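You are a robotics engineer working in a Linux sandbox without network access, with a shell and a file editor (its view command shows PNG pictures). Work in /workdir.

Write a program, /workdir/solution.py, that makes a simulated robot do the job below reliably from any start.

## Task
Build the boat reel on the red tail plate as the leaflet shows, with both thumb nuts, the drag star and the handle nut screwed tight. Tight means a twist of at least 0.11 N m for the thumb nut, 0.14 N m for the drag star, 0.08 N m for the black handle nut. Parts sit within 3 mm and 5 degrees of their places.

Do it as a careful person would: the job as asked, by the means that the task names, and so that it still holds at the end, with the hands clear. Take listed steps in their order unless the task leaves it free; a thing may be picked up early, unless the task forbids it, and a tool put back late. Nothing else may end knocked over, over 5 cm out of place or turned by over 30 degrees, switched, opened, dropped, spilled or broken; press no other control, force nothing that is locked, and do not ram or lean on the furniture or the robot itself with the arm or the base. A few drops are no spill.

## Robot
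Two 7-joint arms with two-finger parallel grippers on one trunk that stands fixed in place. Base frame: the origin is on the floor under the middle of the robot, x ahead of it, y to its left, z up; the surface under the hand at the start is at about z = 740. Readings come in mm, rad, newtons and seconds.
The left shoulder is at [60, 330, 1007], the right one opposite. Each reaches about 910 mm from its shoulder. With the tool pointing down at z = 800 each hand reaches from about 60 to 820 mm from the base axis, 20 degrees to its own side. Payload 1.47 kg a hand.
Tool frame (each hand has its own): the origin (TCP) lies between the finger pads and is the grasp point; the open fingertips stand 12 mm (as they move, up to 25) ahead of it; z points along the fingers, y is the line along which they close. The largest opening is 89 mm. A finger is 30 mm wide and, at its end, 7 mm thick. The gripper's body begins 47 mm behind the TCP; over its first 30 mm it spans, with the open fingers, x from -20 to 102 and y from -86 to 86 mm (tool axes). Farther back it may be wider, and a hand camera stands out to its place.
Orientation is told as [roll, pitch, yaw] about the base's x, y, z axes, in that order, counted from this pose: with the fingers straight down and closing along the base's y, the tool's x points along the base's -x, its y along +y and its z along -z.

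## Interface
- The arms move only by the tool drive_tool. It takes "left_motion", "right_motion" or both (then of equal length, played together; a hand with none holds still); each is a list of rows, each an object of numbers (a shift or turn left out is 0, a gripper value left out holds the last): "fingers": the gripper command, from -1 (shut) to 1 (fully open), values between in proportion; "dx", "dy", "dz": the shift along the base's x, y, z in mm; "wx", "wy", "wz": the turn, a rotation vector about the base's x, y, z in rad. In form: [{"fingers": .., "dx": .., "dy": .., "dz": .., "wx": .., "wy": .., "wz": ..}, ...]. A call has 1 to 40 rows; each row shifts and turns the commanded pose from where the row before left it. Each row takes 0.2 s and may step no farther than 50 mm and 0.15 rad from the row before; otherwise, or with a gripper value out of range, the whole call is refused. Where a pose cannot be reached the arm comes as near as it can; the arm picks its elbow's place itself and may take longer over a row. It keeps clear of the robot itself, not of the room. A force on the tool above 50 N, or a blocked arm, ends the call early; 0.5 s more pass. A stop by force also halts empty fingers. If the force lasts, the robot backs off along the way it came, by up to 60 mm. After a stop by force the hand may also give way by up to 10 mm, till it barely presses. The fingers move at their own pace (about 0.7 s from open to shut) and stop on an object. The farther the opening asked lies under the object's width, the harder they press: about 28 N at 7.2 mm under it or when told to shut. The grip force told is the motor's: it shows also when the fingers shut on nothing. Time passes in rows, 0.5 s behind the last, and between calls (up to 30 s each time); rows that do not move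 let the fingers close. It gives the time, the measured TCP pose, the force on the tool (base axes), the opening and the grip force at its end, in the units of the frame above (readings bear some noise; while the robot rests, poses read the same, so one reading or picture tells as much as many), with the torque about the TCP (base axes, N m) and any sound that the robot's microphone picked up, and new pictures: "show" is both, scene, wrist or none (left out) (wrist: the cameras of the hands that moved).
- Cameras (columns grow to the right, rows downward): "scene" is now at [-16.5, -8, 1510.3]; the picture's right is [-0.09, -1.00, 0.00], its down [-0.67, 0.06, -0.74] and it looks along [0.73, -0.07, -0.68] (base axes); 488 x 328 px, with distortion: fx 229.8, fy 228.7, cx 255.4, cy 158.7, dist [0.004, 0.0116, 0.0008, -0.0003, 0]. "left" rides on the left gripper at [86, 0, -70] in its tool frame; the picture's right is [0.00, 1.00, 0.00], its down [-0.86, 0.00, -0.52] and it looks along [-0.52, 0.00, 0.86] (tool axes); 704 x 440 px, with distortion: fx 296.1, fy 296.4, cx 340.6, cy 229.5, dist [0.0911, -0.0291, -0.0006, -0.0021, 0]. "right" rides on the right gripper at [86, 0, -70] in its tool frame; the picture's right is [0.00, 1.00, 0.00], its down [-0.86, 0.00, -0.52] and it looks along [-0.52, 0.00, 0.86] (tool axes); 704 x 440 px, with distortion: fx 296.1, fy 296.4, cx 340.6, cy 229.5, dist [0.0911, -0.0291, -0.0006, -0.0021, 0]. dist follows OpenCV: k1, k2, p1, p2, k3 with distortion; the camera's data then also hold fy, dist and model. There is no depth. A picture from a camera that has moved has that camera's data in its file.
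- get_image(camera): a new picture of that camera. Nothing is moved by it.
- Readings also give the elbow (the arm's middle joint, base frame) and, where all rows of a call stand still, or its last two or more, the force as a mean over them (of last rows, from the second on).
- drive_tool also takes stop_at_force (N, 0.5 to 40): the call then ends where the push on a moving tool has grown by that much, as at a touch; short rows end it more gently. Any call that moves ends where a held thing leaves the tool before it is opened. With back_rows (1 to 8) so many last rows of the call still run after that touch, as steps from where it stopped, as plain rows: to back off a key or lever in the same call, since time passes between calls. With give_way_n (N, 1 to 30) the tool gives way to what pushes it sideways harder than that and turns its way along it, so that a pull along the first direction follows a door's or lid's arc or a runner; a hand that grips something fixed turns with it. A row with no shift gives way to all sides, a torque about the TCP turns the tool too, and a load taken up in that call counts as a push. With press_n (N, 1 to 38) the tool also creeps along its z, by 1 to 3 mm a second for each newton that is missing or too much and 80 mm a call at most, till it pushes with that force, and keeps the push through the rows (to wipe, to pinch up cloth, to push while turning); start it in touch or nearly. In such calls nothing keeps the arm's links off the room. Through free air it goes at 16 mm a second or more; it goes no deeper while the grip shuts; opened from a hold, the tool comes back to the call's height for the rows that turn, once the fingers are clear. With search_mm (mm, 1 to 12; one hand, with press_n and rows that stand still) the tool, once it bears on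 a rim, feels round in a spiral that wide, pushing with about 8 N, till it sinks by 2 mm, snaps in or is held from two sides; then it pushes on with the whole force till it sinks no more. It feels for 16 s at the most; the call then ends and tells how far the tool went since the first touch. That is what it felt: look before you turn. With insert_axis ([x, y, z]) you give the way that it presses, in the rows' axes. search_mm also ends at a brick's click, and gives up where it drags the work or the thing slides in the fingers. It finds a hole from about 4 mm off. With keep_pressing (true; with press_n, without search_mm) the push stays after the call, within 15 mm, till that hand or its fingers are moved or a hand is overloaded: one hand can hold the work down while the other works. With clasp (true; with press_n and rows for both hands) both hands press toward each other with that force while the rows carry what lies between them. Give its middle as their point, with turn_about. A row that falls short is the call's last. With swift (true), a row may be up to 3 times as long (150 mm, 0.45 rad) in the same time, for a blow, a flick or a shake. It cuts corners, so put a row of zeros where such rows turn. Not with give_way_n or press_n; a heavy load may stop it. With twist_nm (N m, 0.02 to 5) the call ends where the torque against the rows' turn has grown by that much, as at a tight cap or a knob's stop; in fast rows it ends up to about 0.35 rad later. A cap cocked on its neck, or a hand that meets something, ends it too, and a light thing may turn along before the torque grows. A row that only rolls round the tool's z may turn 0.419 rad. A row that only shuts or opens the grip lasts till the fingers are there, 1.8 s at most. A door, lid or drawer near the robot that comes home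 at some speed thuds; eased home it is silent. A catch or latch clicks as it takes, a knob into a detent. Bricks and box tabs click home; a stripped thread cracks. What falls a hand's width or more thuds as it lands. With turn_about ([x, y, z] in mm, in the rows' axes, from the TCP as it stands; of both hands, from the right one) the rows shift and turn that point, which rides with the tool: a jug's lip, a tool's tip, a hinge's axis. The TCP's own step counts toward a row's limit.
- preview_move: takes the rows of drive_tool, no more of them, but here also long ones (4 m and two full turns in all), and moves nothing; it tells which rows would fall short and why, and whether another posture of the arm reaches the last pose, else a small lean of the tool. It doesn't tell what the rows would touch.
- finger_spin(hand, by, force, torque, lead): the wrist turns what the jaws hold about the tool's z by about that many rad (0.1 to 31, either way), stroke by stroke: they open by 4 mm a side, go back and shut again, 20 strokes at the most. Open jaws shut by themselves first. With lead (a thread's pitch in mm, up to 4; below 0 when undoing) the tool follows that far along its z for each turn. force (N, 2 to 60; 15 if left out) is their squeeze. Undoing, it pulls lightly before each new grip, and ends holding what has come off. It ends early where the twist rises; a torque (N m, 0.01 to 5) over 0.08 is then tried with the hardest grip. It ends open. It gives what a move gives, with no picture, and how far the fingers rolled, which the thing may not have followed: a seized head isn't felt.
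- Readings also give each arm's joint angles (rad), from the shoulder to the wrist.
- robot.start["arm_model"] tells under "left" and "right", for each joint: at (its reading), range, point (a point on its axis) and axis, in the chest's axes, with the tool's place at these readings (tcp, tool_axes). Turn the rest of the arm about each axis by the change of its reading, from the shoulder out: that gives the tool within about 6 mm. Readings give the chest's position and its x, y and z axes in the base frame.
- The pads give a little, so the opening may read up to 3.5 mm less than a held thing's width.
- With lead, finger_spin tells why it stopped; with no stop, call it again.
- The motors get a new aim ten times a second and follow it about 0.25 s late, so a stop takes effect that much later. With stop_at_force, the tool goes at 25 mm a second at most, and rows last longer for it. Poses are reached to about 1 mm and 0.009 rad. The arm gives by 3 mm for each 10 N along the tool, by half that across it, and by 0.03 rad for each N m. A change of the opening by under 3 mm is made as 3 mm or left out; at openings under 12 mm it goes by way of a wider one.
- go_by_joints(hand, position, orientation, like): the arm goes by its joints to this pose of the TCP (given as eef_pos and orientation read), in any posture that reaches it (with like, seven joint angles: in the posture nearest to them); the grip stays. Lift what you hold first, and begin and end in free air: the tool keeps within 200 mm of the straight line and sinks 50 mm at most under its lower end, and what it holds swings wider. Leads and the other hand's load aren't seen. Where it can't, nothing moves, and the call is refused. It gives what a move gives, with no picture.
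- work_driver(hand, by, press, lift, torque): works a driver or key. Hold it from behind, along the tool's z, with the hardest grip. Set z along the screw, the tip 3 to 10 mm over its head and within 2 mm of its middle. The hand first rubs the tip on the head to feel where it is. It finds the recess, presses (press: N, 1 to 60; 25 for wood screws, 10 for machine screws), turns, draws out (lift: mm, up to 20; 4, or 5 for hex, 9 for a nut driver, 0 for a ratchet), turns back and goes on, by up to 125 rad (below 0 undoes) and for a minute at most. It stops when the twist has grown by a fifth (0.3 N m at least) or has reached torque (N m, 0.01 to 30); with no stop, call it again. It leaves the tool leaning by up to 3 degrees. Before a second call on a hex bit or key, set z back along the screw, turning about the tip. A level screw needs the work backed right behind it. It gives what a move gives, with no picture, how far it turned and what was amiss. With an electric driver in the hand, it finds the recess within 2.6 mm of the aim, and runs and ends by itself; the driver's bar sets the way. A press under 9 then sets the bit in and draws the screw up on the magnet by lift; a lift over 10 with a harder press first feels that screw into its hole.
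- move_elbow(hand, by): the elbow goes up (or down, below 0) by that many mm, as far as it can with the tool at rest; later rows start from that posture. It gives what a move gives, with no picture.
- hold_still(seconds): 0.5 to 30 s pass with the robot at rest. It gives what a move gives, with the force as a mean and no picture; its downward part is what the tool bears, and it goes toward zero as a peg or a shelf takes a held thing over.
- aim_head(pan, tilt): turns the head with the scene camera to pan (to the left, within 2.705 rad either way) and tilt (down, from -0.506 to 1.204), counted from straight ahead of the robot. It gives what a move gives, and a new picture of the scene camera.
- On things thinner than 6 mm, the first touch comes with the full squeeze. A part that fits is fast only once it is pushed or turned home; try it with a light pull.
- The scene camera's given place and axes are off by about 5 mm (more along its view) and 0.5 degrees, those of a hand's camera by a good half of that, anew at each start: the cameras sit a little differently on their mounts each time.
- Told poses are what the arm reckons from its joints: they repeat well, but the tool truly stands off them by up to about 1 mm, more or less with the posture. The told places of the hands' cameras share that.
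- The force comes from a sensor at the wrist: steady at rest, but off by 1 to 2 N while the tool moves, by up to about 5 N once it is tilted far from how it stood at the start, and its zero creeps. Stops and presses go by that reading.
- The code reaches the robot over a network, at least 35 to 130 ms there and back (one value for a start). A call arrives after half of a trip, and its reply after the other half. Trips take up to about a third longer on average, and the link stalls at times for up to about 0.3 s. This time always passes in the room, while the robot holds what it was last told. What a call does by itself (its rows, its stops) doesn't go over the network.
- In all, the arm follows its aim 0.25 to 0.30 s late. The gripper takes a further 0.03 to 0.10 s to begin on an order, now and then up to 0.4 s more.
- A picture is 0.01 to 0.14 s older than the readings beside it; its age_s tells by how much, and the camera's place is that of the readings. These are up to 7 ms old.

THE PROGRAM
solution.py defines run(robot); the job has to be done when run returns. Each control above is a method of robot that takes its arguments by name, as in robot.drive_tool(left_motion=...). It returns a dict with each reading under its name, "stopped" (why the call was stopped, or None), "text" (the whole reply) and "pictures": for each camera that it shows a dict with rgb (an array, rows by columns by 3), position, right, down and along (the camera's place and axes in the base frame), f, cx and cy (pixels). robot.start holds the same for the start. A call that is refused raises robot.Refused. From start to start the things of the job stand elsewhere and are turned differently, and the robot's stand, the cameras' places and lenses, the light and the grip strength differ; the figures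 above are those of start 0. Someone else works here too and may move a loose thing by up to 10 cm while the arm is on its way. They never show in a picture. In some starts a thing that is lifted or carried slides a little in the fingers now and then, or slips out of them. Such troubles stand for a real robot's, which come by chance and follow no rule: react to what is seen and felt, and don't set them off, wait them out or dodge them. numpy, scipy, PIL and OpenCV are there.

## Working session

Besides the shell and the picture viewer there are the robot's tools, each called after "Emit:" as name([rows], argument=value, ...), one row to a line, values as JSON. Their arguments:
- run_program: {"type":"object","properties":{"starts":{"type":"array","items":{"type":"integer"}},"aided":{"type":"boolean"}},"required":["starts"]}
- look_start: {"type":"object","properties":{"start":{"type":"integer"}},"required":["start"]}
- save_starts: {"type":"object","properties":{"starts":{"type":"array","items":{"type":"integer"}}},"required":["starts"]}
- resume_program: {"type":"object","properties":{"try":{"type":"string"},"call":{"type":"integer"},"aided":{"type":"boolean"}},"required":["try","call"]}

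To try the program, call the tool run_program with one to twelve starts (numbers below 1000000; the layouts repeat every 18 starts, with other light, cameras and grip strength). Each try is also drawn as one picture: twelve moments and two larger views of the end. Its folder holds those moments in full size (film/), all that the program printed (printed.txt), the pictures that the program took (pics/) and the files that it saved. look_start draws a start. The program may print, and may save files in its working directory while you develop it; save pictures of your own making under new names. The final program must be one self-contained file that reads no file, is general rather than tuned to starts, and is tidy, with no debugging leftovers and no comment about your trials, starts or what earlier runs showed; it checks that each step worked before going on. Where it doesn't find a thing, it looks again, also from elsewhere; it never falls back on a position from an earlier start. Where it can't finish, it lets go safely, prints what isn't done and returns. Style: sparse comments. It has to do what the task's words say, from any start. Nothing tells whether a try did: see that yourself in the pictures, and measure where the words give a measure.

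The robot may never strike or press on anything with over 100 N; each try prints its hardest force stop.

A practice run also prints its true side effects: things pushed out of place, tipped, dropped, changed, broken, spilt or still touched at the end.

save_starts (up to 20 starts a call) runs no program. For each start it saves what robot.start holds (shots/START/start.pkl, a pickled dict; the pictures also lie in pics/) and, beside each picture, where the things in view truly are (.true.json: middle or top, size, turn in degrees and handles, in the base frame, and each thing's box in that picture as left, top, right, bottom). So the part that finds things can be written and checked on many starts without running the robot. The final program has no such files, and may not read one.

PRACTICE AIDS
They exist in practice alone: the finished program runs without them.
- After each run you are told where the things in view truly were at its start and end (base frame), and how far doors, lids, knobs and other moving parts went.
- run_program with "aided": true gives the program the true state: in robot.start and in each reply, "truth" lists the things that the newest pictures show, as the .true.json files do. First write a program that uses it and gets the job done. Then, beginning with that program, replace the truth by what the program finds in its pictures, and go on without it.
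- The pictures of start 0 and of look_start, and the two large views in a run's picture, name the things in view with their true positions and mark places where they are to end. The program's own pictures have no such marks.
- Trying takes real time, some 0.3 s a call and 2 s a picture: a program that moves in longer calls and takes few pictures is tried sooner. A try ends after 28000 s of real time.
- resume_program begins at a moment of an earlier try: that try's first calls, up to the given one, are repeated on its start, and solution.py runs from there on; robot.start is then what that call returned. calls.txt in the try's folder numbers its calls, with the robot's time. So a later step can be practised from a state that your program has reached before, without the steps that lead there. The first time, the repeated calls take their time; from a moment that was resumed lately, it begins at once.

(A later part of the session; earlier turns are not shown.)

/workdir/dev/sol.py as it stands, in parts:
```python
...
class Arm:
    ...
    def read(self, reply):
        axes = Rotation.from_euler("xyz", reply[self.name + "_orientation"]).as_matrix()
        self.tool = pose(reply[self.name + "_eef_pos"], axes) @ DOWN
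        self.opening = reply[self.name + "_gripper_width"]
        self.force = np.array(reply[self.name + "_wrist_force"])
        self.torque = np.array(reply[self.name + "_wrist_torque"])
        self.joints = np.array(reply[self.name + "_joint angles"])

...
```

```bash
cd /workdir && sed -n 1395,1775p dev/sol.py
```

```text
        spots = np.mgrid[390:500:15, aside - 200:aside + 201:20, TABLE:TABLE + 1].reshape(3, -1).T
        cloud = self.room(part).cloud[::3, :2]
        gaps = np.array([norm(cloud - spot[:2], axis=1).min() for spot in spots])
        return spots[np.argmax(np.minimum(gaps, 60 + part.shape.radius) - 0.1 * norm(spots[:, :2] - [450, aside], axis=1))]


# ---------------------------------------------------------------- the job

FIRST_TURN = 1.6    # rad that a nut is turned to start it
LAST_TURN = 1.7     # rad that the hand turns on, at most, once a nut has borne its twist
BEARING = 0.055     # a twist that a running nut doesn't put up


class Job(Bench):
    def build(self):
        self.survey()
        for part in self.parts:
            self.fit(part)
            twins = [p for p in self.built if p.shape is THUMB_NUT]
            if part in twins[1:]:
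                for nut in twins:
                    self.check_tight(nut)
        self.square_crank()

    def check_tight(self, nut):
        """Goes over a nut once more, since tightening its twin may have eased it."""
        self.built.remove(nut)
        if self.screw(nut, 0):
            return self.built.append(nut)
        self.fit(nut)

    def fit(self, part):
        """Puts a part in its place, however often it has to be found and taken anew."""
        shunned, height, parked = [], None, 0
        for _ in range(14):
            if height is None:
                self.find(part)
            plan, height = self.plan(part, shunned, parked), None
            if not plan:
                part.pose = None
            elif not self.pick(part, plan):
                shunned.append(plan.start @ plan.grasp)
            elif plan.parks:
                parked += 1
                self.set_down(plan.arm, plan.goal)
            else:
                shunned.append(plan.start @ plan.grasp)
                height = self.deliver(part, plan)
                if height is not None and (self.screw(part, height) if part.thread else abs(height) < 2):
                    return self.built.append(part)
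                if part.thread:
                    height = None
        raise Stuck(f"the {part.name} won't go into its place")

    def deliver(self, part, plan):
        """Takes a held part to its rods. Returns how far over its seat it is left there; None if it is elsewhere."""
        arm, seat = plan.arm, self.tail @ part.seat
        if self.insert(arm, inv(self.tail) @ plan.goal):
            if part.thread:
                self.let_go_of_nut(arm)
                return part.thread.travel
            self.release(arm)
            return self.height_on_rod(part, (part.pose - seat)[2, 3])
        self.put_aside(arm)
        return self.height_on_rod(part, part.rise - 8) if norm((part.pose - seat)[:2, 3]) < 10 else None

    # ------------------------------------------------------------ picking and placing

    def plan(self, part, shunned, parked):
        """The best way straight to the part's seat or, if that is much worse, to a spot where it stands better."""
        room, seat, spot = self.room(part), self.tail @ part.seat, self.free_spot(part)
        steepest = 25 if part.thread else 60
        direct = plan_move(part, self.choice(), room, partial(to_seat, part, seat, room.near(seat[:3, 3], 330)),
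                           np.radians(np.arange(-steepest, steepest + 1, 5)), shunned, 25)
        if direct and (direct.cost < 9 + 4 * parked or tilt_of(part.pose) < 0.1 and norm(part.pose[:3, 3] - spot) < 80):
            return direct
        best, limit = direct, direct.cost - 7 if direct else 35
        for aside in (0, 250, -250):
            spot = self.free_spot(part, aside)
            staged = plan_move(part, self.choice(), room, partial(to_table, part, spot, room.near(spot, 330)),
                               np.radians(np.arange(-180, 180, 6)), shunned, limit)
            if staged:
                best, staged.parks, limit = staged, True, staged.cost - 2
                if tilt_of(staged.goal) < 1:
                    break
        return best

    def pick(self, part, plan):
        """Grasps and lifts the part. Returns whether it is held."""
        arm, opening = plan.arm, part.width + SPARE + 3
        if not self.go(arm, plan.start @ plan.grasp @ shift(z=-BACK), opening, look=True):
            return False
        blockers = self.blockers(part)
        start = refine(part.shape, plan.start, self.views, [1, 1, 0.1, 1e-4, 1e-4, 0.01 if part.spins else 1e-4],
                       blockers, (4, 3))
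        share, count = edge_fit(part.shape, start, self.views, blockers)
        if share < 0.35 and count > 15:
            return False
        goal = start @ plan.grasp
        if self.slide(arm, goal @ shift(z=-22), 5, 5):
            arm.trim()
            self.slide(arm, goal, 2.5, 4)
        error = (inv(arm.tool) @ goal)[:3, 3]
        if norm(error) < 3:
            self.fingers(arm, 0)
            if abs(arm.opening - part.width) < 3.5:
                arm.held, arm.grip, part.pose = part, shift(error[0], 0, error[2]) @ inv(plan.grasp), None
                self.slide(arm, shift(z=35) @ arm.aim, 5)
                return self.holding(arm)
            self.fingers(arm, max(opening, arm.opening + 6))
        self.slide(arm, goal @ shift(z=-BACK), 10)
        return False

    def holding(self, arm):
        """Whether the load is still there; if not, it is to be looked for under the hand."""
        part = arm.held
        if part and not part.fills(arm.opening):
            T = arm.tool @ arm.grip
            part.pose, arm.held = shift(z=TABLE + 15 - apply(T, part.shape.centre)[2]) @ T, None
            self.slide(arm, shift(z=30) @ arm.aim, 10, look=True)
        return arm.held is not None

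    def release(self, arm):
        part, arm.held = arm.held, None
        part.pose = arm.tool @ arm.grip
        self.fingers(arm, part.width + SPARE)
        self.slide(arm, arm.aim @ shift(z=-BACK), 7, look=True)

    def set_down(self, arm, goal):
        if self.go(arm, shift(z=25) @ goal @ inv(arm.grip), look=True):
            self.refit_grip(arm)
            self.slide(arm, shift(z=25) @ goal @ inv(arm.grip), 5)
            self.slide(arm, shift(z=-1) @ goal @ inv(arm.grip), 2, 3)
            if self.holding(arm):
                self.release(arm)
        elif self.holding(arm):
            self.slide(arm, shift(z=TABLE - arm.aim[2, 3]) @ arm.aim, 4, 3)
            self.release(arm)

    def put_aside(self, arm):
        if self.holding(arm):
            part, spot = arm.held, self.free_spot(arm.held)
            goal = to_table(part, spot, self.room(), arm, arm.tool @ arm.grip, inv(arm.grip))[1]
            self.set_down(arm, shift(*spot) if goal is None else goal)

    def refit_grip(self, arm, trust=0.25):
        """Sees how the load sits in the fingers; that it slid or tipped there must fit better by trust."""
        part, T = arm.held, arm.tool @ arm.grip
        closing, spin = arm.grip[1, :3], 0.003 if part.spins else 1e-4
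        frame = T @ shift(*part.grip[:2], np.mean(part.grip[2:])) @ turn(z=np.arctan2(-closing[0], closing[1]))
        best = refine(part.shape, T, self.views, [0.6, 0.3, 0.05, 1e-4, 1e-4, spin], frame=frame)
        bar = edge_fit(part.shape, best, self.views)[0] + trust
        for slid, tipped in itertools.product((0, 3, 6), (0, -0.12, 0.12)) if bar < 0.85 else ():
            start = frame @ shift(z=-slid) @ turn(y=tipped) @ inv(frame) @ T
            P = refine(part.shape, start, self.views, [1.5, 0.3, 0.7, 0.004, 0.06, 5 * spin], frame=frame)
            bar, best = max((bar, best), (edge_fit(part.shape, P, self.views)[0], P), key=lambda option: option[0])
        arm.grip = inv(arm.tool) @ best

    # ------------------------------------------------------------ seating

    def insert(self, arm, local):
        """Slides the load down its rods to this pose in the tail's frame, feeling round wherever it sticks."""
        part = arm.held
        tip, end = part.tip - local[2, 3], part.thread.travel if part.thread else 0

        def tool(height, nudge, yaw=0):
            return shift(*nudge, height) @ self.tail @ local @ about((*part.grip[:2], 0), turn(z=yaw)) @ inv(arm.grip)

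        if not self.go(arm, tool(tip + 8, (0, 0)), look=True):
            return False
        height, lowest, misses = tip + 4, tip, 0
        while misses < 20 and self.holding(arm):
            on_rod = lowest < tip
            if not on_rod and misses in (0, 10):
                self.refit_grip(arm, 0.05 if misses else 0.25)
                self.refit_reel(self.views, [(part.shape, arm.tool @ arm.grip)])
                middle, k = np.zeros(2), 0
            nudge = middle + (0.55 if on_rod else 0.9) * np.sqrt(k) * np.array([np.cos(2.4 * k), np.sin(2.4 * k)])
            yaw = 0.022 * (0, 1, -1, 0, 2, -2)[misses % 6] * (part.shape is COVER)
            self.slide(arm, tool(height, nudge, yaw), 3)
            if not on_rod:
                arm.trim()
                self.slide(arm, tool(height - 1, nudge, yaw), 3)
                free = arm.force
            self.slide(arm, tool(end - 2.5, nudge, yaw), 1.2, min(4 + misses, 8) if on_rod else 3.5)
            height = (inv(self.tail @ local) @ arm.tool @ arm.grip)[2, 3]
            if height > tip + 2.5:
                arm.grip, height = inv(arm.tool) @ shift(z=tip - height) @ arm.tool @ arm.grip, tip
            may_drop = misses > 7 and height < tip - 8 and part.spins != 1
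            if height < end + (2.8 if part.thread else 3.5) or may_drop:
                if not part.thread or self.bites(arm, free, height < tip - 6):
                    return self.holding(arm)
            elif height < lowest - 2.5:
                lowest, middle, misses, k = height, nudge, 0, 0
            if not self.holding(arm):
                break
            height, misses, k = height + (2.5 if lowest < tip else 4), misses + 1, k + 1
            self.slide(arm, tool(height, nudge, yaw), 2, look=misses == 10)
            push = (arm.force - free)[:2]
            if lowest < tip and norm(push) > 1.5:
                middle, k = nudge + unit(push) * min(0.35 * norm(push), 1.1), 0
        if arm.held:
            self.slide(arm, shift(z=tip + 15 - height) @ arm.aim, 4)
        return False

    def caught(self, arm, free):
        """Whether a rod holds the load against a light push to either side."""
        rest, pushes = shift(z=0.3 * (arm.force - free)[2]) @ arm.aim, []
        for side in (-1, 1):
            self.slide(arm, shift(0, 2.5 * side, 0.7) @ rest, 1.3)
            pushes.append(side * (free - arm.force)[1])
        self.slide(arm, rest, 1.3)
        return min(pushes) > 1.2

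    def bites(self, arm, free, on_rod):
        """Starts a nut on its thread, and tries it with a light pull."""
        on_rod = on_rod or self.caught(arm, free)
        axis = (arm.tool @ arm.grip)[:3, 3]
        self.stroke(arm, axis, FIRST_TURN, 0.13, 1)
        if on_rod:
            return True
        self.slide(arm, shift(z=2 + 0.3 * (arm.force - free)[2]) @ arm.aim, 1)
        if arm.force[2] < free[2] - 1.2:
            return self.slide(arm, shift(z=-2) @ arm.aim, 1)
        self.stroke(arm, axis, -FIRST_TURN, 0.13)
        return False

    def height_on_rod(self, part, highest):
        """How far over its seat the pictures show a part; None if they don't show it on its rods."""
        views, blockers = list(self.views), self.blockers(part)
        seat = self.tail @ part.seat
        seat = seat @ turn(z=yaw_of(inv(seat) @ part.pose) * (part.spins != 1))
        for _ in range(3):
            options = []
            for height in np.arange(0, max(highest, 0) + 4, 3):
                T = refine(part.shape, shift(z=height) @ seat, views, [0.4, 0.4, 1, 0.01, 0.01, 0.01], blockers, (3,))
                options.append((edge_fit(part.shape, T, views, blockers)[0] + 0.1 * (height == 0), T))
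            share, T = max(options, key=lambda option: option[0])
            height = (inv(seat) @ T)[2, 3]
            if share > 0.55 and (abs(height) < 2 or len(views) > 2):
                part.pose = shift(z=height * (abs(height) >= 2)) @ seat
                return height
            self.view(apply(seat, part.shape.centre), 150, views, but=part)
        part.pose = None
        self.update(views)
        return None

    # ------------------------------------------------------------ screwing

    def stroke(self, arm, axis, angle, step, sink=0, **options):
        """Turns the hand clockwise about an upright axis. Returns the angle that it went."""
        start, before, count = arm.aim, arm.tool, int(abs(angle) / step) + 1
        path = [shift(z=-sink * u) @ about(axis, turn(z=-angle * u)) @ start for u in np.arange(1, count + 1) / count]
        self.drive({arm: path + path[-1:]}, swift=step > 0.14, **options)
        return angle / 2 + wrap(yaw_of(before @ inv(arm.tool)) - angle / 2)

    def let_go_of_nut(self, arm):
        part, arm.held = arm.held, None
        seat = self.tail @ part.seat
        part.pose = shift(z=part.thread.travel) @ seat @ turn(z=yaw_of(inv(seat) @ arm.tool @ arm.grip))
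        self.fingers(arm, part.width + SPARE)
        self.slide(arm, shift(z=part.rise) @ arm.aim, 6)

    def screw(self, part, height):
        """Screws home a nut that stands this high on its thread. Returns whether it has stayed on its rod."""
        for _ in range(3):
            if self.run_down(part, height, *self.reach_for_nut(part)):
                self.loose.discard(part)
                return True
            height = self.height_on_rod(part, part.thread.travel)
            if height is None:
                return False
            height -= 1.5
        self.loose.add(part)
        return True

    def reach_for_nut(self, part):
        """Brings a hand over a nut. Returns the arm, its grasp, its yaw, and the yaws that a stroke runs between."""
        seat = self.tail @ part.seat
        strokes = plan_strokes(part, seat, self.choice(), self.room(part).near(seat[:3, 3], 330))
        if not strokes:
            raise Stuck(f"there is no room to turn the {part.name}")
        arm, grasp, first, last = strokes
        yaw = first - (first - yaw_of(inv(seat) @ part.pose)) % part.pace
        if not self.go(arm, shift(z=part.rise) @ seat @ turn(z=yaw) @ grasp, part.width + SPARE, look=True):
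            raise Stuck(f"the {part.name} is out of reach")
        self.refit_reel(self.views, [(part.shape, part.pose)])
        return arm, grasp, yaw, first, last

    def run_down(self, part, height, arm, grasp, yaw, first, last):
        """Turns a nut home, stroke by stroke. Returns whether it bore the twist that makes it tight."""
        thread, seat = part.thread, self.tail @ part.seat
        left, firm, extra = 2 * pi * thread.turns * height / thread.travel - FIRST_TURN, False, 0
        self.slide(arm, seat @ turn(z=yaw) @ grasp, 2, 4)
        while firm or left > -6 * pi:
            free, idle = arm.force, arm.twist(seat[:3, 3])
            self.fingers(arm, 0)
            if not part.fills(arm.opening):
                self.fingers(arm, part.width + SPARE)
                break
            seat[:2, 3] += np.clip(0.08 * (arm.force - free)[:2], -0.5, 0.5)
            if firm:
                angle, twist = self.tighten(arm, seat[:3, 3], min(yaw - last, LAST_TURN), thread.twist, idle)
                firm = twist > BEARING
                extra = firm * (extra + angle if twist < thread.twist else LAST_TURN)
            else:
                step = 0.05 if left - (yaw - last) < 0.5 * pi else 0.28
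                angle = self.stroke(arm, seat[:3, 3], yaw - last, step, twist_nm=thread.least + 0.02)
                firm = bool(self.stopped)
            left, yaw, bound = left - angle, yaw - angle, arm.force
            self.fingers(arm, part.width + SPARE)
            if extra > LAST_TURN - 0.2:
                break
            seat[:2, 3] += np.clip(0.05 * (bound - arm.force)[:2], -0.5, 0.5)
            back = (first - yaw) // part.pace * part.pace * (not firm or yaw - last < LAST_TURN)
            arm.trim()
            self.fly({arm: [seat @ turn(z=yaw + u * back) @ grasp for u in np.linspace(0, 1, int(back / 0.36) + 2)]})
            yaw += back
        part.pose = self.tail @ part.seat @ turn(z=yaw)
        self.slide(arm, shift(z=part.rise + 10) @ arm.aim, 6)
        return extra > 0

    def tighten(self, arm, axis, most, twist, idle):
        """Turns a nut on in short steps, till it bears this twist at rest or the pads have slipped round it.

        A stop by twist springs back and eases the nut. Returns the angle and the greatest twist.
        """
        angle = borne = 0
        while angle < most - 0.08 and borne < twist and (angle < 0.6 or borne > BEARING):
            angle += max(self.stroke(arm, axis, 0.08, 0.05), 0.02)
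            borne = max(borne, arm.twist(axis) - idle)
        return angle, borne

    # ------------------------------------------------------------ ending

    def crank_yaw(self, crank):
        """How far the pictures show the crank turned from its place."""
        views = []
        for _ in range(2):
            self.view(apply(crank.pose, CRANK.centre), 160, views, but=crank)
        self.refit_reel(views)
        seat, blockers = self.tail @ crank.seat, self.blockers(crank)
        fits = [refine(CRANK, seat @ T, views, [0.4, 0.4, 0.5, 0.01, 0.03, 0.06], blockers, (5, 3), seat) for T in yaws(60)]
        yaw = yaw_of(inv(seat) @ max(fits, key=lambda T: edge_fit(CRANK, T, views, blockers)[0]))
        crank.pose = seat @ turn(z=yaw)
        return yaw

    def square_crank(self):
        """Where the crank has swung aside, nudges it back by its knob."""
        crank = self.parts[-2]
        for _ in range(12):
            yaw = self.crank_yaw(crank)
            if abs(yaw) < 0.05:
                return
            seat, room = self.tail @ crank.seat, self.room(crank)
            aim = yaw - np.clip(yaw, -0.4, 0.4)
            tools = [seat @ turn(z=aim) @ shift(*KNOB, 45) @ T @ DOWN for T in yaws(2)]
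            _, arm, T = min(((extra + arm.strain(T) + way_cost(arm, T, room, Hand(17, 70)), arm, T)
                             for arm, extra in self.choice() for T in tools), key=lambda option: option[0])
            if self.go(arm, T @ shift(z=-35), 70) and self.slide(arm, T, 3, 4):
                self.fingers(arm, 17)
                self.fingers(arm, 40)
                crank.pose = seat @ turn(z=aim)
            self.slide(arm, shift(z=35) @ arm.aim, 7)
        raise Stuck("the crank won't point the way that the leaflet shows")

    def finish(self):
        for arm in self.arms:
            self.put_aside(arm)
        self.retire()


def run(robot):
    job = Job(robot)
    try:
        job.build()
        print("The reel is built.", *[f"The {part.name} isn't tight." for part in job.loose])
    except Exception as reason:
        print(f"Stopped: {reason}. Not fitted:", ", ".join(p.name for p in job.parts if p not in job.built) or "none")
    try:
        job.finish()
```

```bash
cd /workdir && tail -12 dev/sol.py && cp dev/sol.py solution.py && python3 -m pyflakes solution.py 2>&1 | head; python3 -c "
import ast;ast.parse(open('/workdir/solution.py').read())"; grep -n -i -E "open\(|pickle|truth|debug|TODO|start [0-9]|trial" solution.py; grep -n "print(" solution.py; awk 'length>124' solution.py | wc -l; df -h /workdir | tail -1
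```

```text
def run(robot):
    job = Job(robot)
    try:
        job.build()
        print("The reel is built.", *[f"The {part.name} isn't tight." for part in job.loose])
    except Exception as reason:
        print(f"Stopped: {reason}. Not fitted:", ", ".join(p.name for p in job.parts if p not in job.built) or "none")
    try:
        job.finish()
    except Exception as reason:
        print(f"The hands could not be taken clear: {reason}")
python3.13: No module named pyflakes
1771:        print("The reel is built.", *[f"The {part.name} isn't tight." for part in job.loose])
1773:        print(f"Stopped: {reason}. Not fitted:", ", ".join(p.name for p in job.parts if p not in job.built) or "none")
1777:        print(f"The hands could not be taken clear: {reason}")
0
/dev/vda        252G  3.3G   78G   5% /
```

Emit:
run_program(starts=[90,91,92,93,95,97,104,107,94,99])

```text
start 90: the program ran to its end; ended at 1640 s after 807 calls; force stops 0; side effects: none; picture: runs/027_start90/film.png
truly, at the start (base frame, mm): yellow spool middle [559.0, 186.0, 761.0], turned 78.0 degrees; frame pillar middle [847.0, 340.0, 762.0], turned -47.0 degrees; frame pillar middle [782.0, 122.0, 762.0], turned -158.0 degrees; reel foot middle [648.0, 147.0, 752.0], turned -90.0 degrees; bridge plate middle [756.0, 370.0, 794.0], turned -90.0 degrees; steel pinion middle [640.0, 487.0, 746.0], turned -13.0 degrees; brass main gear middle [582.0, 319.0, 744.0], turned 66.0 degrees; black drag washer middle [642.0, -90.0, 760.0], turned -90.0 degrees; brass spacer middle [756.0, -202.0, 762.0], turned 32.0 degrees; red side cover middle [754.0, -117.0, 767.0], turned -90.0 degrees; crank handle middle [745.0, -295.0, 769.0], turned -90.0 degrees; thumb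 nut middle [721.0, -374.0, 745.0], turned -134.0 degrees; thumb nut middle [576.0, -126.0, 745.0], turned 38.0 degrees; drag star middle [546.0, -1.0, 744.0], turned 81.0 degrees; black handle nut middle [668.0, -327.0, 760.0], turned 148.0 degrees
truly, at the end (base frame, mm): yellow spool middle [691.0, 51.0, 787.0], turned 80.0 degrees; frame pillar middle [729.0, 50.0, 788.0], turned -55.0 degrees; frame pillar middle [652.0, 51.0, 788.0], turned -149.0 degrees; reel foot middle [691.0, 88.0, 788.0], turned -90.0 degrees; bridge plate middle [691.0, 51.0, 844.0], turned -91.0 degrees; brass spacer middle [690.0, 28.0, 836.0], turned 94.0 degrees; red side cover middle [691.0, 51.0, 829.0], turned -91.0 degrees; crank handle middle [679.0, 28.0, 876.0], turned -91.0 degrees; thumb nut middle [729.0, 50.0, 839.0], turned 179.0 degrees; thumb nut middle [651.0, 51.0, 839.0], turned 12.0 degrees; drag star middle [690.0, 30.0, 851.0], turned 100.0 degrees; black handle nut middle [691.0, 28.0, 884.0], turned 39.0 degrees; frame board middle [710.0, 295.0, 758.0], turned -90.0 degrees; drive board middle [710.0, -195.0, 751.0], turned -90.0 degrees
Stopped: the handle nut is out of reach. Not fitted: handle nut

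start 91: the program ran to its end; ended at 1450 s after 659 calls; force stops 0; side effects: none; picture: runs/027_start91/film.png
truly, at the start (base frame, mm): yellow spool middle [749.0, 265.0, 761.0], turned -173.0 degrees; frame pillar middle [701.0, 132.0, 774.0], turned 155.0 degrees; frame pillar middle [477.0, 183.0, 762.0], turned -26.0 degrees; reel foot middle [478.0, 257.0, 748.0], turned 177.0 degrees; bridge plate middle [656.0, 270.0, 794.0], turned -90.0 degrees; steel pinion middle [484.0, -5.0, 746.0], turned -20.0 degrees; brass main gear middle [554.0, 70.0, 756.0], turned 119.0 degrees; black drag washer middle [534.0, -194.0, 760.0], turned -88.0 degrees; brass spacer middle [653.0, -484.0, 750.0], turned -43.0 degrees; red side cover middle [647.0, -217.0, 767.0], turned -88.0 degrees; crank handle middle [643.0, -396.0, 769.0], turned -88.0 degrees; thumb nut middle [559.0, -262.0, 757.0], turned -78.0 degrees; thumb nut middle [338.0, -345.0, 745.0], turned -55.0 degrees; drag star middle [567.0, -324.0, 756.0], turned -38.0 degrees; black handle nut middle [496.0, -362.0, 748.0], turned -117.0 degrees; drive board middle [605.0, -297.0, 751.0], turned -88.0 degrees
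truly, at the end (base frame, mm): yellow spool middle [590.0, -50.0, 787.0], turned -140.0 degrees; reel foot middle [590.0, -13.0, 788.0], turned -91.0 degrees; bridge plate middle [590.0, -50.0, 844.0], turned -91.0 degrees; red side cover middle [591.0, -50.0, 829.0], turned -91.0 degrees; crank handle middle [579.0, -73.0, 876.0], turned -92.0 degrees; thumb nut middle [551.0, -50.0, 839.0], turned 23.0 degrees; thumb nut middle [629.0, -51.0, 839.0], turned -55.0 degrees; drag star middle [592.0, -72.0, 851.0], turned 44.0 degrees; black handle nut middle [590.0, -73.0, 877.0], turned -24.0 degrees; drive board middle [605.0, -297.0, 751.0], turned -88.0 degrees; frame board middle [610.0, 195.0, 758.0], turned -90.0 degrees
The reel is built.

start 92: the program ran to its end; ended at 1637 s after 782 calls; force stops 0; side effects: none; picture: runs/027_start92/film.png
truly, at the start (base frame, mm): yellow spool middle [623.0, 200.0, 773.0], turned -75.0 degrees; frame pillar middle [777.0, 353.0, 762.0], turned 92.0 degrees; frame pillar middle [756.0, 114.0, 774.0], turned 165.0 degrees; reel foot middle [751.0, 205.0, 760.0], turned 1.0 degrees; bridge plate middle [706.0, 320.0, 794.0], turned -90.0 degrees; steel pinion middle [748.0, 81.0, 746.0], turned 60.0 degrees; brass main gear middle [446.0, 112.0, 744.0], turned 46.0 degrees; black drag washer middle [599.0, -124.0, 760.0], turned -90.0 degrees; brass spacer middle [527.0, -356.0, 750.0], turned 30.0 degrees; red side cover middle [711.0, -150.0, 767.0], turned -90.0 degrees; crank handle middle [703.0, -328.0, 769.0], turned -90.0 degrees; thumb nut middle [507.0, 100.0, 745.0], turned -83.0 degrees; thumb nut middle [513.0, -151.0, 745.0], turned 65.0 degrees; drag star middle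 [554.0, -274.0, 750.0], turned -164.0 degrees; black handle nut middle [603.0, -441.0, 748.0], turned -178.0 degrees; frame board middle [660.0, 245.0, 758.0], turned -90.0 degrees
truly, at the end (base frame, mm): yellow spool middle [641.0, 1.0, 787.0], turned -119.0 degrees; reel foot middle [642.0, 38.0, 788.0], turned -91.0 degrees; bridge plate middle [641.0, 1.0, 844.0], turned -91.0 degrees; brass spacer middle [641.0, -23.0, 836.0], turned 55.0 degrees; red side cover middle [641.0, 1.0, 829.0], turned -92.0 degrees; crank handle middle [630.0, -22.0, 876.0], turned -91.0 degrees; thumb nut middle [680.0, -1.0, 839.0], turned -114.0 degrees; thumb nut middle [602.0, 1.0, 839.0], turned 118.0 degrees; drag star middle [643.0, -23.0, 851.0], turned -18.0 degrees; black handle nut middle [641.0, -23.0, 877.0], turned -85.0 degrees; frame board middle [660.0, 245.0, 758.0], turned -90.0 degrees; drive board middle [668.0, -228.0, 751.0], turned -90.0 degrees
The reel is built.

start 93: the program ran to its end; ended at 1483 s after 736 calls; force stops 0; side effects: none; picture: runs/027_start93/film.png
truly, at the start (base frame, mm): yellow spool middle [568.0, 58.0, 761.0], turned -17.0 degrees; frame pillar middle [862.0, 235.0, 762.0], turned 142.0 degrees; frame pillar middle [703.0, 134.0, 774.0], turned 135.0 degrees; reel foot middle [586.0, 234.0, 762.0], turned 149.0 degrees; bridge plate middle [756.0, 320.0, 794.0], turned -90.0 degrees; steel pinion middle [659.0, 373.0, 758.0], turned -129.0 degrees; brass main gear middle [719.0, 175.0, 756.0], turned -13.0 degrees; black drag washer middle [642.0, -140.0, 760.0], turned -90.0 degrees; brass spacer middle [729.0, -95.0, 755.0], turned -156.0 degrees; red side cover middle [637.0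, -431.0, 755.0], turned 2.0 degrees; crank handle middle [745.0, -345.0, 769.0], turned -90.0 degrees; thumb nut middle [776.0, -142.0, 757.0], turned 142.0 degrees; thumb nut middle [577.0, -155.0, 745.0], turned 160.0 degrees; drag star middle [668.0, -242.0, 756.0], turned -129.0 degrees; black handle nut middle [806.0, -269.0, 760.0], turned -6.0 degrees; frame board middle [710.0, 245.0, 758.0], turned -90.0 degrees
truly, at the end (base frame, mm): yellow spool middle [691.0, 1.0, 787.0], turned 53.0 degrees; reel foot middle [692.0, 38.0, 788.0], turned -91.0 degrees; red side cover middle [691.0, 1.0, 829.0], turned -91.0 degrees; crank handle middle [679.0, -22.0, 876.0], turned -91.0 degrees; drag star middle [691.0, -24.0, 851.0], turned -55.0 degrees; frame board middle [710.0, 245.0, 758.0], turned -90.0 degrees; drive board middle [710.0, -244.0, 751.0], turned -90.0 degrees
The reel is built.

start 95: the program ran to its end; ended at 1570 s after 709 calls; force stops 0; side effects: none; picture: runs/027_start95/film.png
truly, at the start (base frame, mm): yellow spool middle [489.0, 335.0, 768.0], turned -134.0 degrees; frame pillar middle [488.0, 144.0, 762.0], turned -88.0 degrees; frame pillar middle [695.0, 87.0, 774.0], turned -76.0 degrees; reel foot middle [479.0, 203.0, 762.0], turned 41.0 degrees; bridge plate middle [656.0, 270.0, 794.0], turned -90.0 degrees; steel pinion middle [691.0, -23.0, 746.0], turned 121.0 degrees; brass main gear middle [744.0, 14.0, 744.0], turned -65.0 degrees; black drag washer middle [542.0, -190.0, 760.0], turned -90.0 degrees; brass spacer middle [599.0, -444.0, 755.0], turned 98.0 degrees; red side cover middle [629.0, -217.0, 767.0], turned 1.0 degrees; crank handle middle [645.0, -395.0, 769.0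], turned -90.0 degrees; thumb nut middle [430.0, -191.0, 745.0], turned 89.0 degrees; thumb nut middle [669.0, -469.0, 745.0], turned 21.0 degrees; drag star middle [704.0, -324.0, 756.0], turned 21.0 degrees; black handle nut middle [498.0, -376.0, 748.0], turned -54.0 degrees; tail plate middle [590.0, -56.0, 797.0], turned -90.0 degrees
truly, at the end (base frame, mm): yellow spool middle [591.0, -50.0, 787.0], turned 76.0 degrees; red side cover middle [591.0, -50.0, 829.0], turned -91.0 degrees; crank handle middle [580.0, -73.0, 876.0], turned -90.0 degrees; drag star middle [590.0, -71.0, 851.0], turned 113.0 degrees; drive board middle [617.0, -301.0, 751.0], turned -91.0 degrees; frame board middle [610.0, 195.0, 758.0], turned -90.0 degrees
Stopped: the handle nut can't be found. Not fitted: handle nut

start 97: the program ran to its end; ended at 829 s after 304 calls; force stops 0; side effects: none; picture: runs/027_start97/film.png
truly, at the start (base frame, mm): yellow spool middle [505.0, -153.0, 761.0], turned 161.0 degrees; frame pillar middle [692.0, 84.0, 774.0], turned 24.0 degrees; frame pillar middle [774.0, -97.0, 762.0], turned -144.0 degrees; reel foot middle [503.0, 236.0, 762.0], turned -118.0 degrees; bridge plate middle [687.0, 231.0, 794.0], turned -85.0 degrees; steel pinion middle [765.0, -146.0, 746.0], turned -125.0 degrees; brass main gear middle [803.0, 179.0, 744.0], turned 71.0 degrees; black drag washer middle [594.0, -231.0, 760.0], turned -89.0 degrees; brass spacer middle [517.0, -281.0, 750.0], turned 90.0 degrees; red side cover middle [712.0, -330.0, 767.0], turned -173.0 degrees; crank handle middle [702.0, -433.0, 769.0], turned -89.0 degrees; thumb nut middle [603.0, -527.0, 745.0], turned -114.0 degrees; thumb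 nut middle [683.0, -218.0, 757.0], turned 57.0 degrees; drag star middle [753.0, -525.0, 744.0], turned 13.0 degrees; black handle nut middle [549.0, -459.0, 749.0], turned -95.0 degrees; frame board middle [647.0, 153.0, 758.0], turned -85.0 degrees
truly, at the end (base frame, mm): yellow spool middle [641.0, -100.0, 787.0], turned -139.0 degrees; reel foot middle [641.0, -62.0, 788.0], turned -90.0 degrees; bridge plate middle [512.0, 465.0, 774.0], turned -31.0 degrees; brass main gear middle [642.0, -124.0, 813.0], turned 95.0 degrees; black drag washer middle [594.0, -231.0, 760.0], turned -89.0 degrees; brass spacer middle [517.0, -281.0, 750.0], turned 90.0 degrees; red side cover middle [712.0, -330.0, 767.0], turned -173.0 degrees; crank handle middle [702.0, -433.0, 769.0], turned -89.0 degrees; thumb nut middle [603.0, -527.0, 745.0], turned -114.0 degrees; drag star middle [753.0, -525.0, 744.0], turned 13.0 degrees; black handle nut middle [549.0, -459.0, 749.0], turned -95.0 degrees; drive board middle [665.0, -334.0, 751.0], turned -89.0 degrees; frame board middle [647.0, 153.0, 758.0], turned -85.0 degrees; tail plate middle [641.0, -106.0, 797.0], turned -90.0 degrees; reel jig middle [640.0, -100.0, 751.0], turned -90.0 degrees
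Stopped: the main gear can't be found. Not fitted: main gear, drag washer, spacer, side cover, thumb nut, thumb nut, drag star, crank, handle nut

start 104: the program ran to its end; ended at 1430 s after 635 calls; force stops 0; side effects: none; picture: runs/027_start104/film.png
truly, at the start (base frame, mm): yellow spool middle [461.0, 114.0, 761.0], turned -10.0 degrees; frame pillar middle [682.0, 142.0, 774.0], turned 163.0 degrees; frame pillar middle [656.0, 348.0, 762.0], turned 55.0 degrees; reel foot middle [550.0, 359.0, 762.0], turned -2.0 degrees; bridge plate middle [656.0, 270.0, 794.0], turned -90.0 degrees; steel pinion middle [740.0, 229.0, 746.0], turned -19.0 degrees; brass main gear middle [745.0, 129.0, 744.0], turned 162.0 degrees; black drag washer middle [542.0, -190.0, 760.0], turned -90.0 degrees; brass spacer middle [483.0, -322.0, 749.0], turned -93.0 degrees; red side cover middle [654.0, -217.0, 767.0], turned -90.0 degrees; crank handle middle [645.0, -395.0, 769.0], turned -90.0 degrees; thumb nut middle [481.0, -109.0, 745.0], turned -135.0 degrees; thumb nut middle [754.0, -294.0, 745.0], turned 166.0 degrees; drag star middle [726.0, -39.0, 744.0], turned -128.0 degrees; black handle nut middle [544.0, -452.0, 748.0], turned -143.0 degrees; frame board middle [610.0, 195.0, 758.0], turned -90.0 degrees
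truly, at the end (base frame, mm): yellow spool middle [589.0, -50.0, 787.0], turned -55.0 degrees; frame pillar middle [628.0, -50.0, 788.0], turned 177.0 degrees; reel foot middle [590.0, -13.0, 788.0], turned -91.0 degrees; bridge plate middle [590.0, -50.0, 844.0], turned -90.0 degrees; red side cover middle [590.0, -49.0, 829.0], turned -90.0 degrees; crank handle middle [579.0, -73.0, 876.0], turned -91.0 degrees; thumb nut middle [629.0, -50.0, 839.0], turned 155.0 degrees; thumb nut middle [551.0, -50.0, 839.0], turned -138.0 degrees; drag star middle [589.0, -75.0, 851.0], turned -108.0 degrees; black handle nut middle [590.0, -73.0, 877.0], turned 61.0 degrees; drive board middle [610.0, -295.0, 751.0], turned -90.0 degrees; frame board middle [610.0, 195.0, 758.0], turned -90.0 degrees
The reel is built.

start 107: the program ran to its end; ended at 1839 s after 883 calls; force stops 0; side effects: none; picture: runs/027_start107/film.png
truly, at the start (base frame, mm): yellow spool middle [475.0, 168.0, 761.0], turned -164.0 degrees; frame pillar middle [553.0, 60.0, 762.0], turned 41.0 degrees; frame pillar middle [743.0, 316.0, 762.0], turned -89.0 degrees; reel foot middle [501.0, 334.0, 762.0], turned 160.0 degrees; bridge plate middle [656.0, 280.0, 794.0], turned -88.0 degrees; steel pinion middle [678.0, 116.0, 758.0], turned 121.0 degrees; brass main gear middle [686.0, 67.0, 754.0], turned 131.0 degrees; black drag washer middle [542.0, -190.0, 760.0], turned -90.0 degrees; brass spacer middle [721.0, -40.0, 750.0], turned 37.0 degrees; red side cover middle [681.0, -179.0, 765.0], turned 93.0 degrees; crank handle middle [645.0, -395.0, 769.0], turned -90.0 degrees; thumb nut middle [796.0, -335.0, 745.0], turned 63.0 degrees; thumb nut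 middle [463.0, -99.0, 745.0], turned 72.0 degrees; drag star middle [394.0, -450.0, 744.0], turned 124.0 degrees; black handle nut middle [454.0, -150.0, 748.0], turned 7.0 degrees; tail plate middle [590.0, -56.0, 797.0], turned -90.0 degrees
truly, at the end (base frame, mm): yellow spool middle [590.0, -51.0, 787.0], turned -107.0 degrees; frame pillar middle [551.0, -50.0, 788.0], turned 12.0 degrees; reel foot middle [590.0, -14.0, 788.0], turned -90.0 degrees; bridge plate middle [590.0, -51.0, 844.0], turned -90.0 degrees; brass spacer middle [591.0, -74.0, 836.0], turned 33.0 degrees; red side cover middle [591.0, -51.0, 829.0], turned -91.0 degrees; crank handle middle [579.0, -74.0, 876.0], turned -93.0 degrees; thumb nut middle [551.0, -51.0, 839.0], turned 130.0 degrees; thumb nut middle [629.0, -52.0, 839.0], turned 128.0 degrees; drag star middle [588.0, -73.0, 851.0], turned 154.0 degrees; black handle nut middle [590.0, -74.0, 877.0], turned 90.0 degrees; drive board middle [610.0, -295.0, 751.0], turned -90.0 degrees; frame board middle [613.0, 205.0, 758.0], turned -88.0 degrees
The reel is built.

start 94: the program ran to its end; ended at 1576 s after 710 calls; force stops 0; side effects: none; picture: runs/027_start94/film.png
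truly, at the start (base frame, mm): yellow spool middle [583.0, 131.0, 773.0], turned -4.0 degrees; frame pillar middle [523.0, 121.0, 762.0], turned 58.0 degrees; frame pillar middle [764.0, 42.0, 762.0], turned 1.0 degrees; reel foot middle [553.0, 287.0, 759.0], turned -180.0 degrees; bridge plate middle [706.0, 320.0, 794.0], turned -90.0 degrees; steel pinion middle [800.0, 355.0, 746.0], turned -156.0 degrees; brass main gear middle [873.0, 315.0, 744.0], turned 102.0 degrees; black drag washer middle [592.0, -140.0, 760.0], turned -90.0 degrees; brass spacer middle [545.0, -275.0, 755.0], turned 151.0 degrees; red side cover middle [708.0, -193.0, 767.0], turned 21.0 degrees; crank handle middle [695.0, -345.0, 769.0], turned -90.0 degrees; thumb nut middle [741.0, -385.0, 749.0], turned -180.0 degrees; drag star middle [478.0, -94.0, 744.0], turned 166.0 degrees; black handle nut middle [522.0, -409.0, 748.0], turned 83.0 degrees; frame board middle [660.0, 245.0, 758.0], turned -90.0 degrees; drive board middle [660.0, -245.0, 751.0], turned -90.0 degrees
truly, at the end (base frame, mm): yellow spool middle [641.0, 0.0, 787.0], turned 38.0 degrees; frame pillar middle [680.0, 0.0, 788.0], turned 13.0 degrees; frame pillar middle [602.0, 1.0, 788.0], turned 24.0 degrees; bridge plate middle [641.0, 1.0, 844.0], turned -91.0 degrees; brass spacer middle [640.0, -23.0, 836.0], turned 79.0 degrees; red side cover middle [641.0, 1.0, 829.0], turned -91.0 degrees; crank handle middle [630.0, -23.0, 876.0], turned -91.0 degrees; thumb nut middle [679.0, 0.0, 839.0], turned -58.0 degrees; thumb nut middle [601.0, 1.0, 839.0], turned 32.0 degrees; drag star middle [639.0, -24.0, 851.0], turned -147.0 degrees; black handle nut middle [641.0, -23.0, 877.0], turned -134.0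 degrees; frame board middle [660.0, 245.0, 758.0], turned -90.0 degrees; drive board middle [660.0, -245.0, 751.0], turned -90.0 degrees
The reel is built.

start 99: the program ran to its end; ended at 1717 s after 814 calls; force stops 0; side effects: none; picture: runs/027_start99/film.png
truly, at the start (base frame, mm): yellow spool middle [551.0, 94.0, 761.0], turned -42.0 degrees; frame pillar middle [706.0, 94.0, 774.0], turned -178.0 degrees; frame pillar middle [719.0, 38.0, 762.0], turned 88.0 degrees; reel foot middle [625.0, 262.0, 774.0], turned 45.0 degrees; bridge plate middle [756.0, 270.0, 794.0], turned -90.0 degrees; steel pinion middle [705.0, 427.0, 746.0], turned -46.0 degrees; brass main gear middle [813.0, -96.0, 744.0], turned -55.0 degrees; black drag washer middle [642.0, -190.0, 760.0], turned -90.0 degrees; brass spacer middle [549.0, -192.0, 750.0], turned 47.0 degrees; red side cover middle [754.0, -217.0, 767.0], turned -90.0 degrees; crank handle middle [745.0, -395.0, 769.0], turned -90.0 degrees; thumb nut middle [681.0, -488.0, 745.0], turned 115.0 degrees; thumb nut middle [724.0, -439.0, 749.0], turned -175.0 degrees; drag star middle [914.0, -300.0, 744.0], turned -82.0 degrees; black handle nut middle [578.0, -330.0, 748.0], turned -170.0 degrees; frame board middle [710.0, 195.0, 758.0], turned -90.0 degrees
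truly, at the end (base frame, mm): yellow spool middle [691.0, -50.0, 787.0], turned -19.0 degrees; frame pillar middle [652.0, -49.0, 788.0], turned -147.0 degrees; reel foot middle [691.0, -12.0, 788.0], turned -91.0 degrees; red side cover middle [691.0, -50.0, 829.0], turned -91.0 degrees; crank handle middle [680.0, -73.0, 876.0], turned -90.0 degrees; drag star middle [690.0, -75.0, 851.0], turned -122.0 degrees; black handle nut middle [691.0, -73.0, 877.0], turned -2.0 degrees; drive board middle [710.0, -295.0, 751.0], turned -90.0 degrees; frame board middle [710.0, 195.0, 758.0], turned -90.0 degrees
The reel is built.
```

```bash
cd /workdir; for s in 90 95 97; do ls runs/027_start$s; ls runs/027_start$s/pics | wc -l; done; tail -40 runs/027_start90/calls.txt | cut -c1-220
```

```text
calls.txt
film
film.png
pics
printed.txt
solution.py
246
calls.txt
film
film.png
pics
printed.txt
solution.py
496
calls.txt
film
film.png
pics
printed.txt
solution.py
492
768 1548.8 s drive_tool
769 1549.8 s drive_tool
770 1552.2 s drive_tool
771 1555.8 s drive_tool
772 1557.8 s drive_tool
773 1560.7 s drive_tool
774 1563.3 s drive_tool
775 1565.4 s drive_tool
776 1567.8 s drive_tool
777 1569.1 s drive_tool
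778 1571.3 s drive_tool
779 1574.8 s drive_tool
780 1576.0 s drive_tool
781 1576.8 s drive_tool
782 1582.1 s drive_tool
783 1583.1 s drive_tool
784 1585.4 s drive_tool
785 1587.9 s drive_tool
786 1590.6 s drive_tool
787 1594.0 s drive_tool
788 1596.9 s drive_tool
789 1598.9 s drive_tool
790 1601.4 s drive_tool
791 1602.4 s drive_tool
792 1604.7 s drive_tool
793 1608.4 s drive_tool
794 1609.6 s drive_tool
795 1610.4 s drive_tool
796 1612.5 s drive_tool
797 1613.7 s drive_tool
798 1615.2 s drive_tool
799 1616.2 s drive_tool
800 1619.7 s drive_tool
801 1620.8 s drive_tool
802 1622.3 s drive_tool
803 1625.8 s drive_tool
804 1630.7 s drive_tool
805 1634.8 s drive_tool
806 1638.9 s drive_tool
807 1639.9 s drive_tool
```

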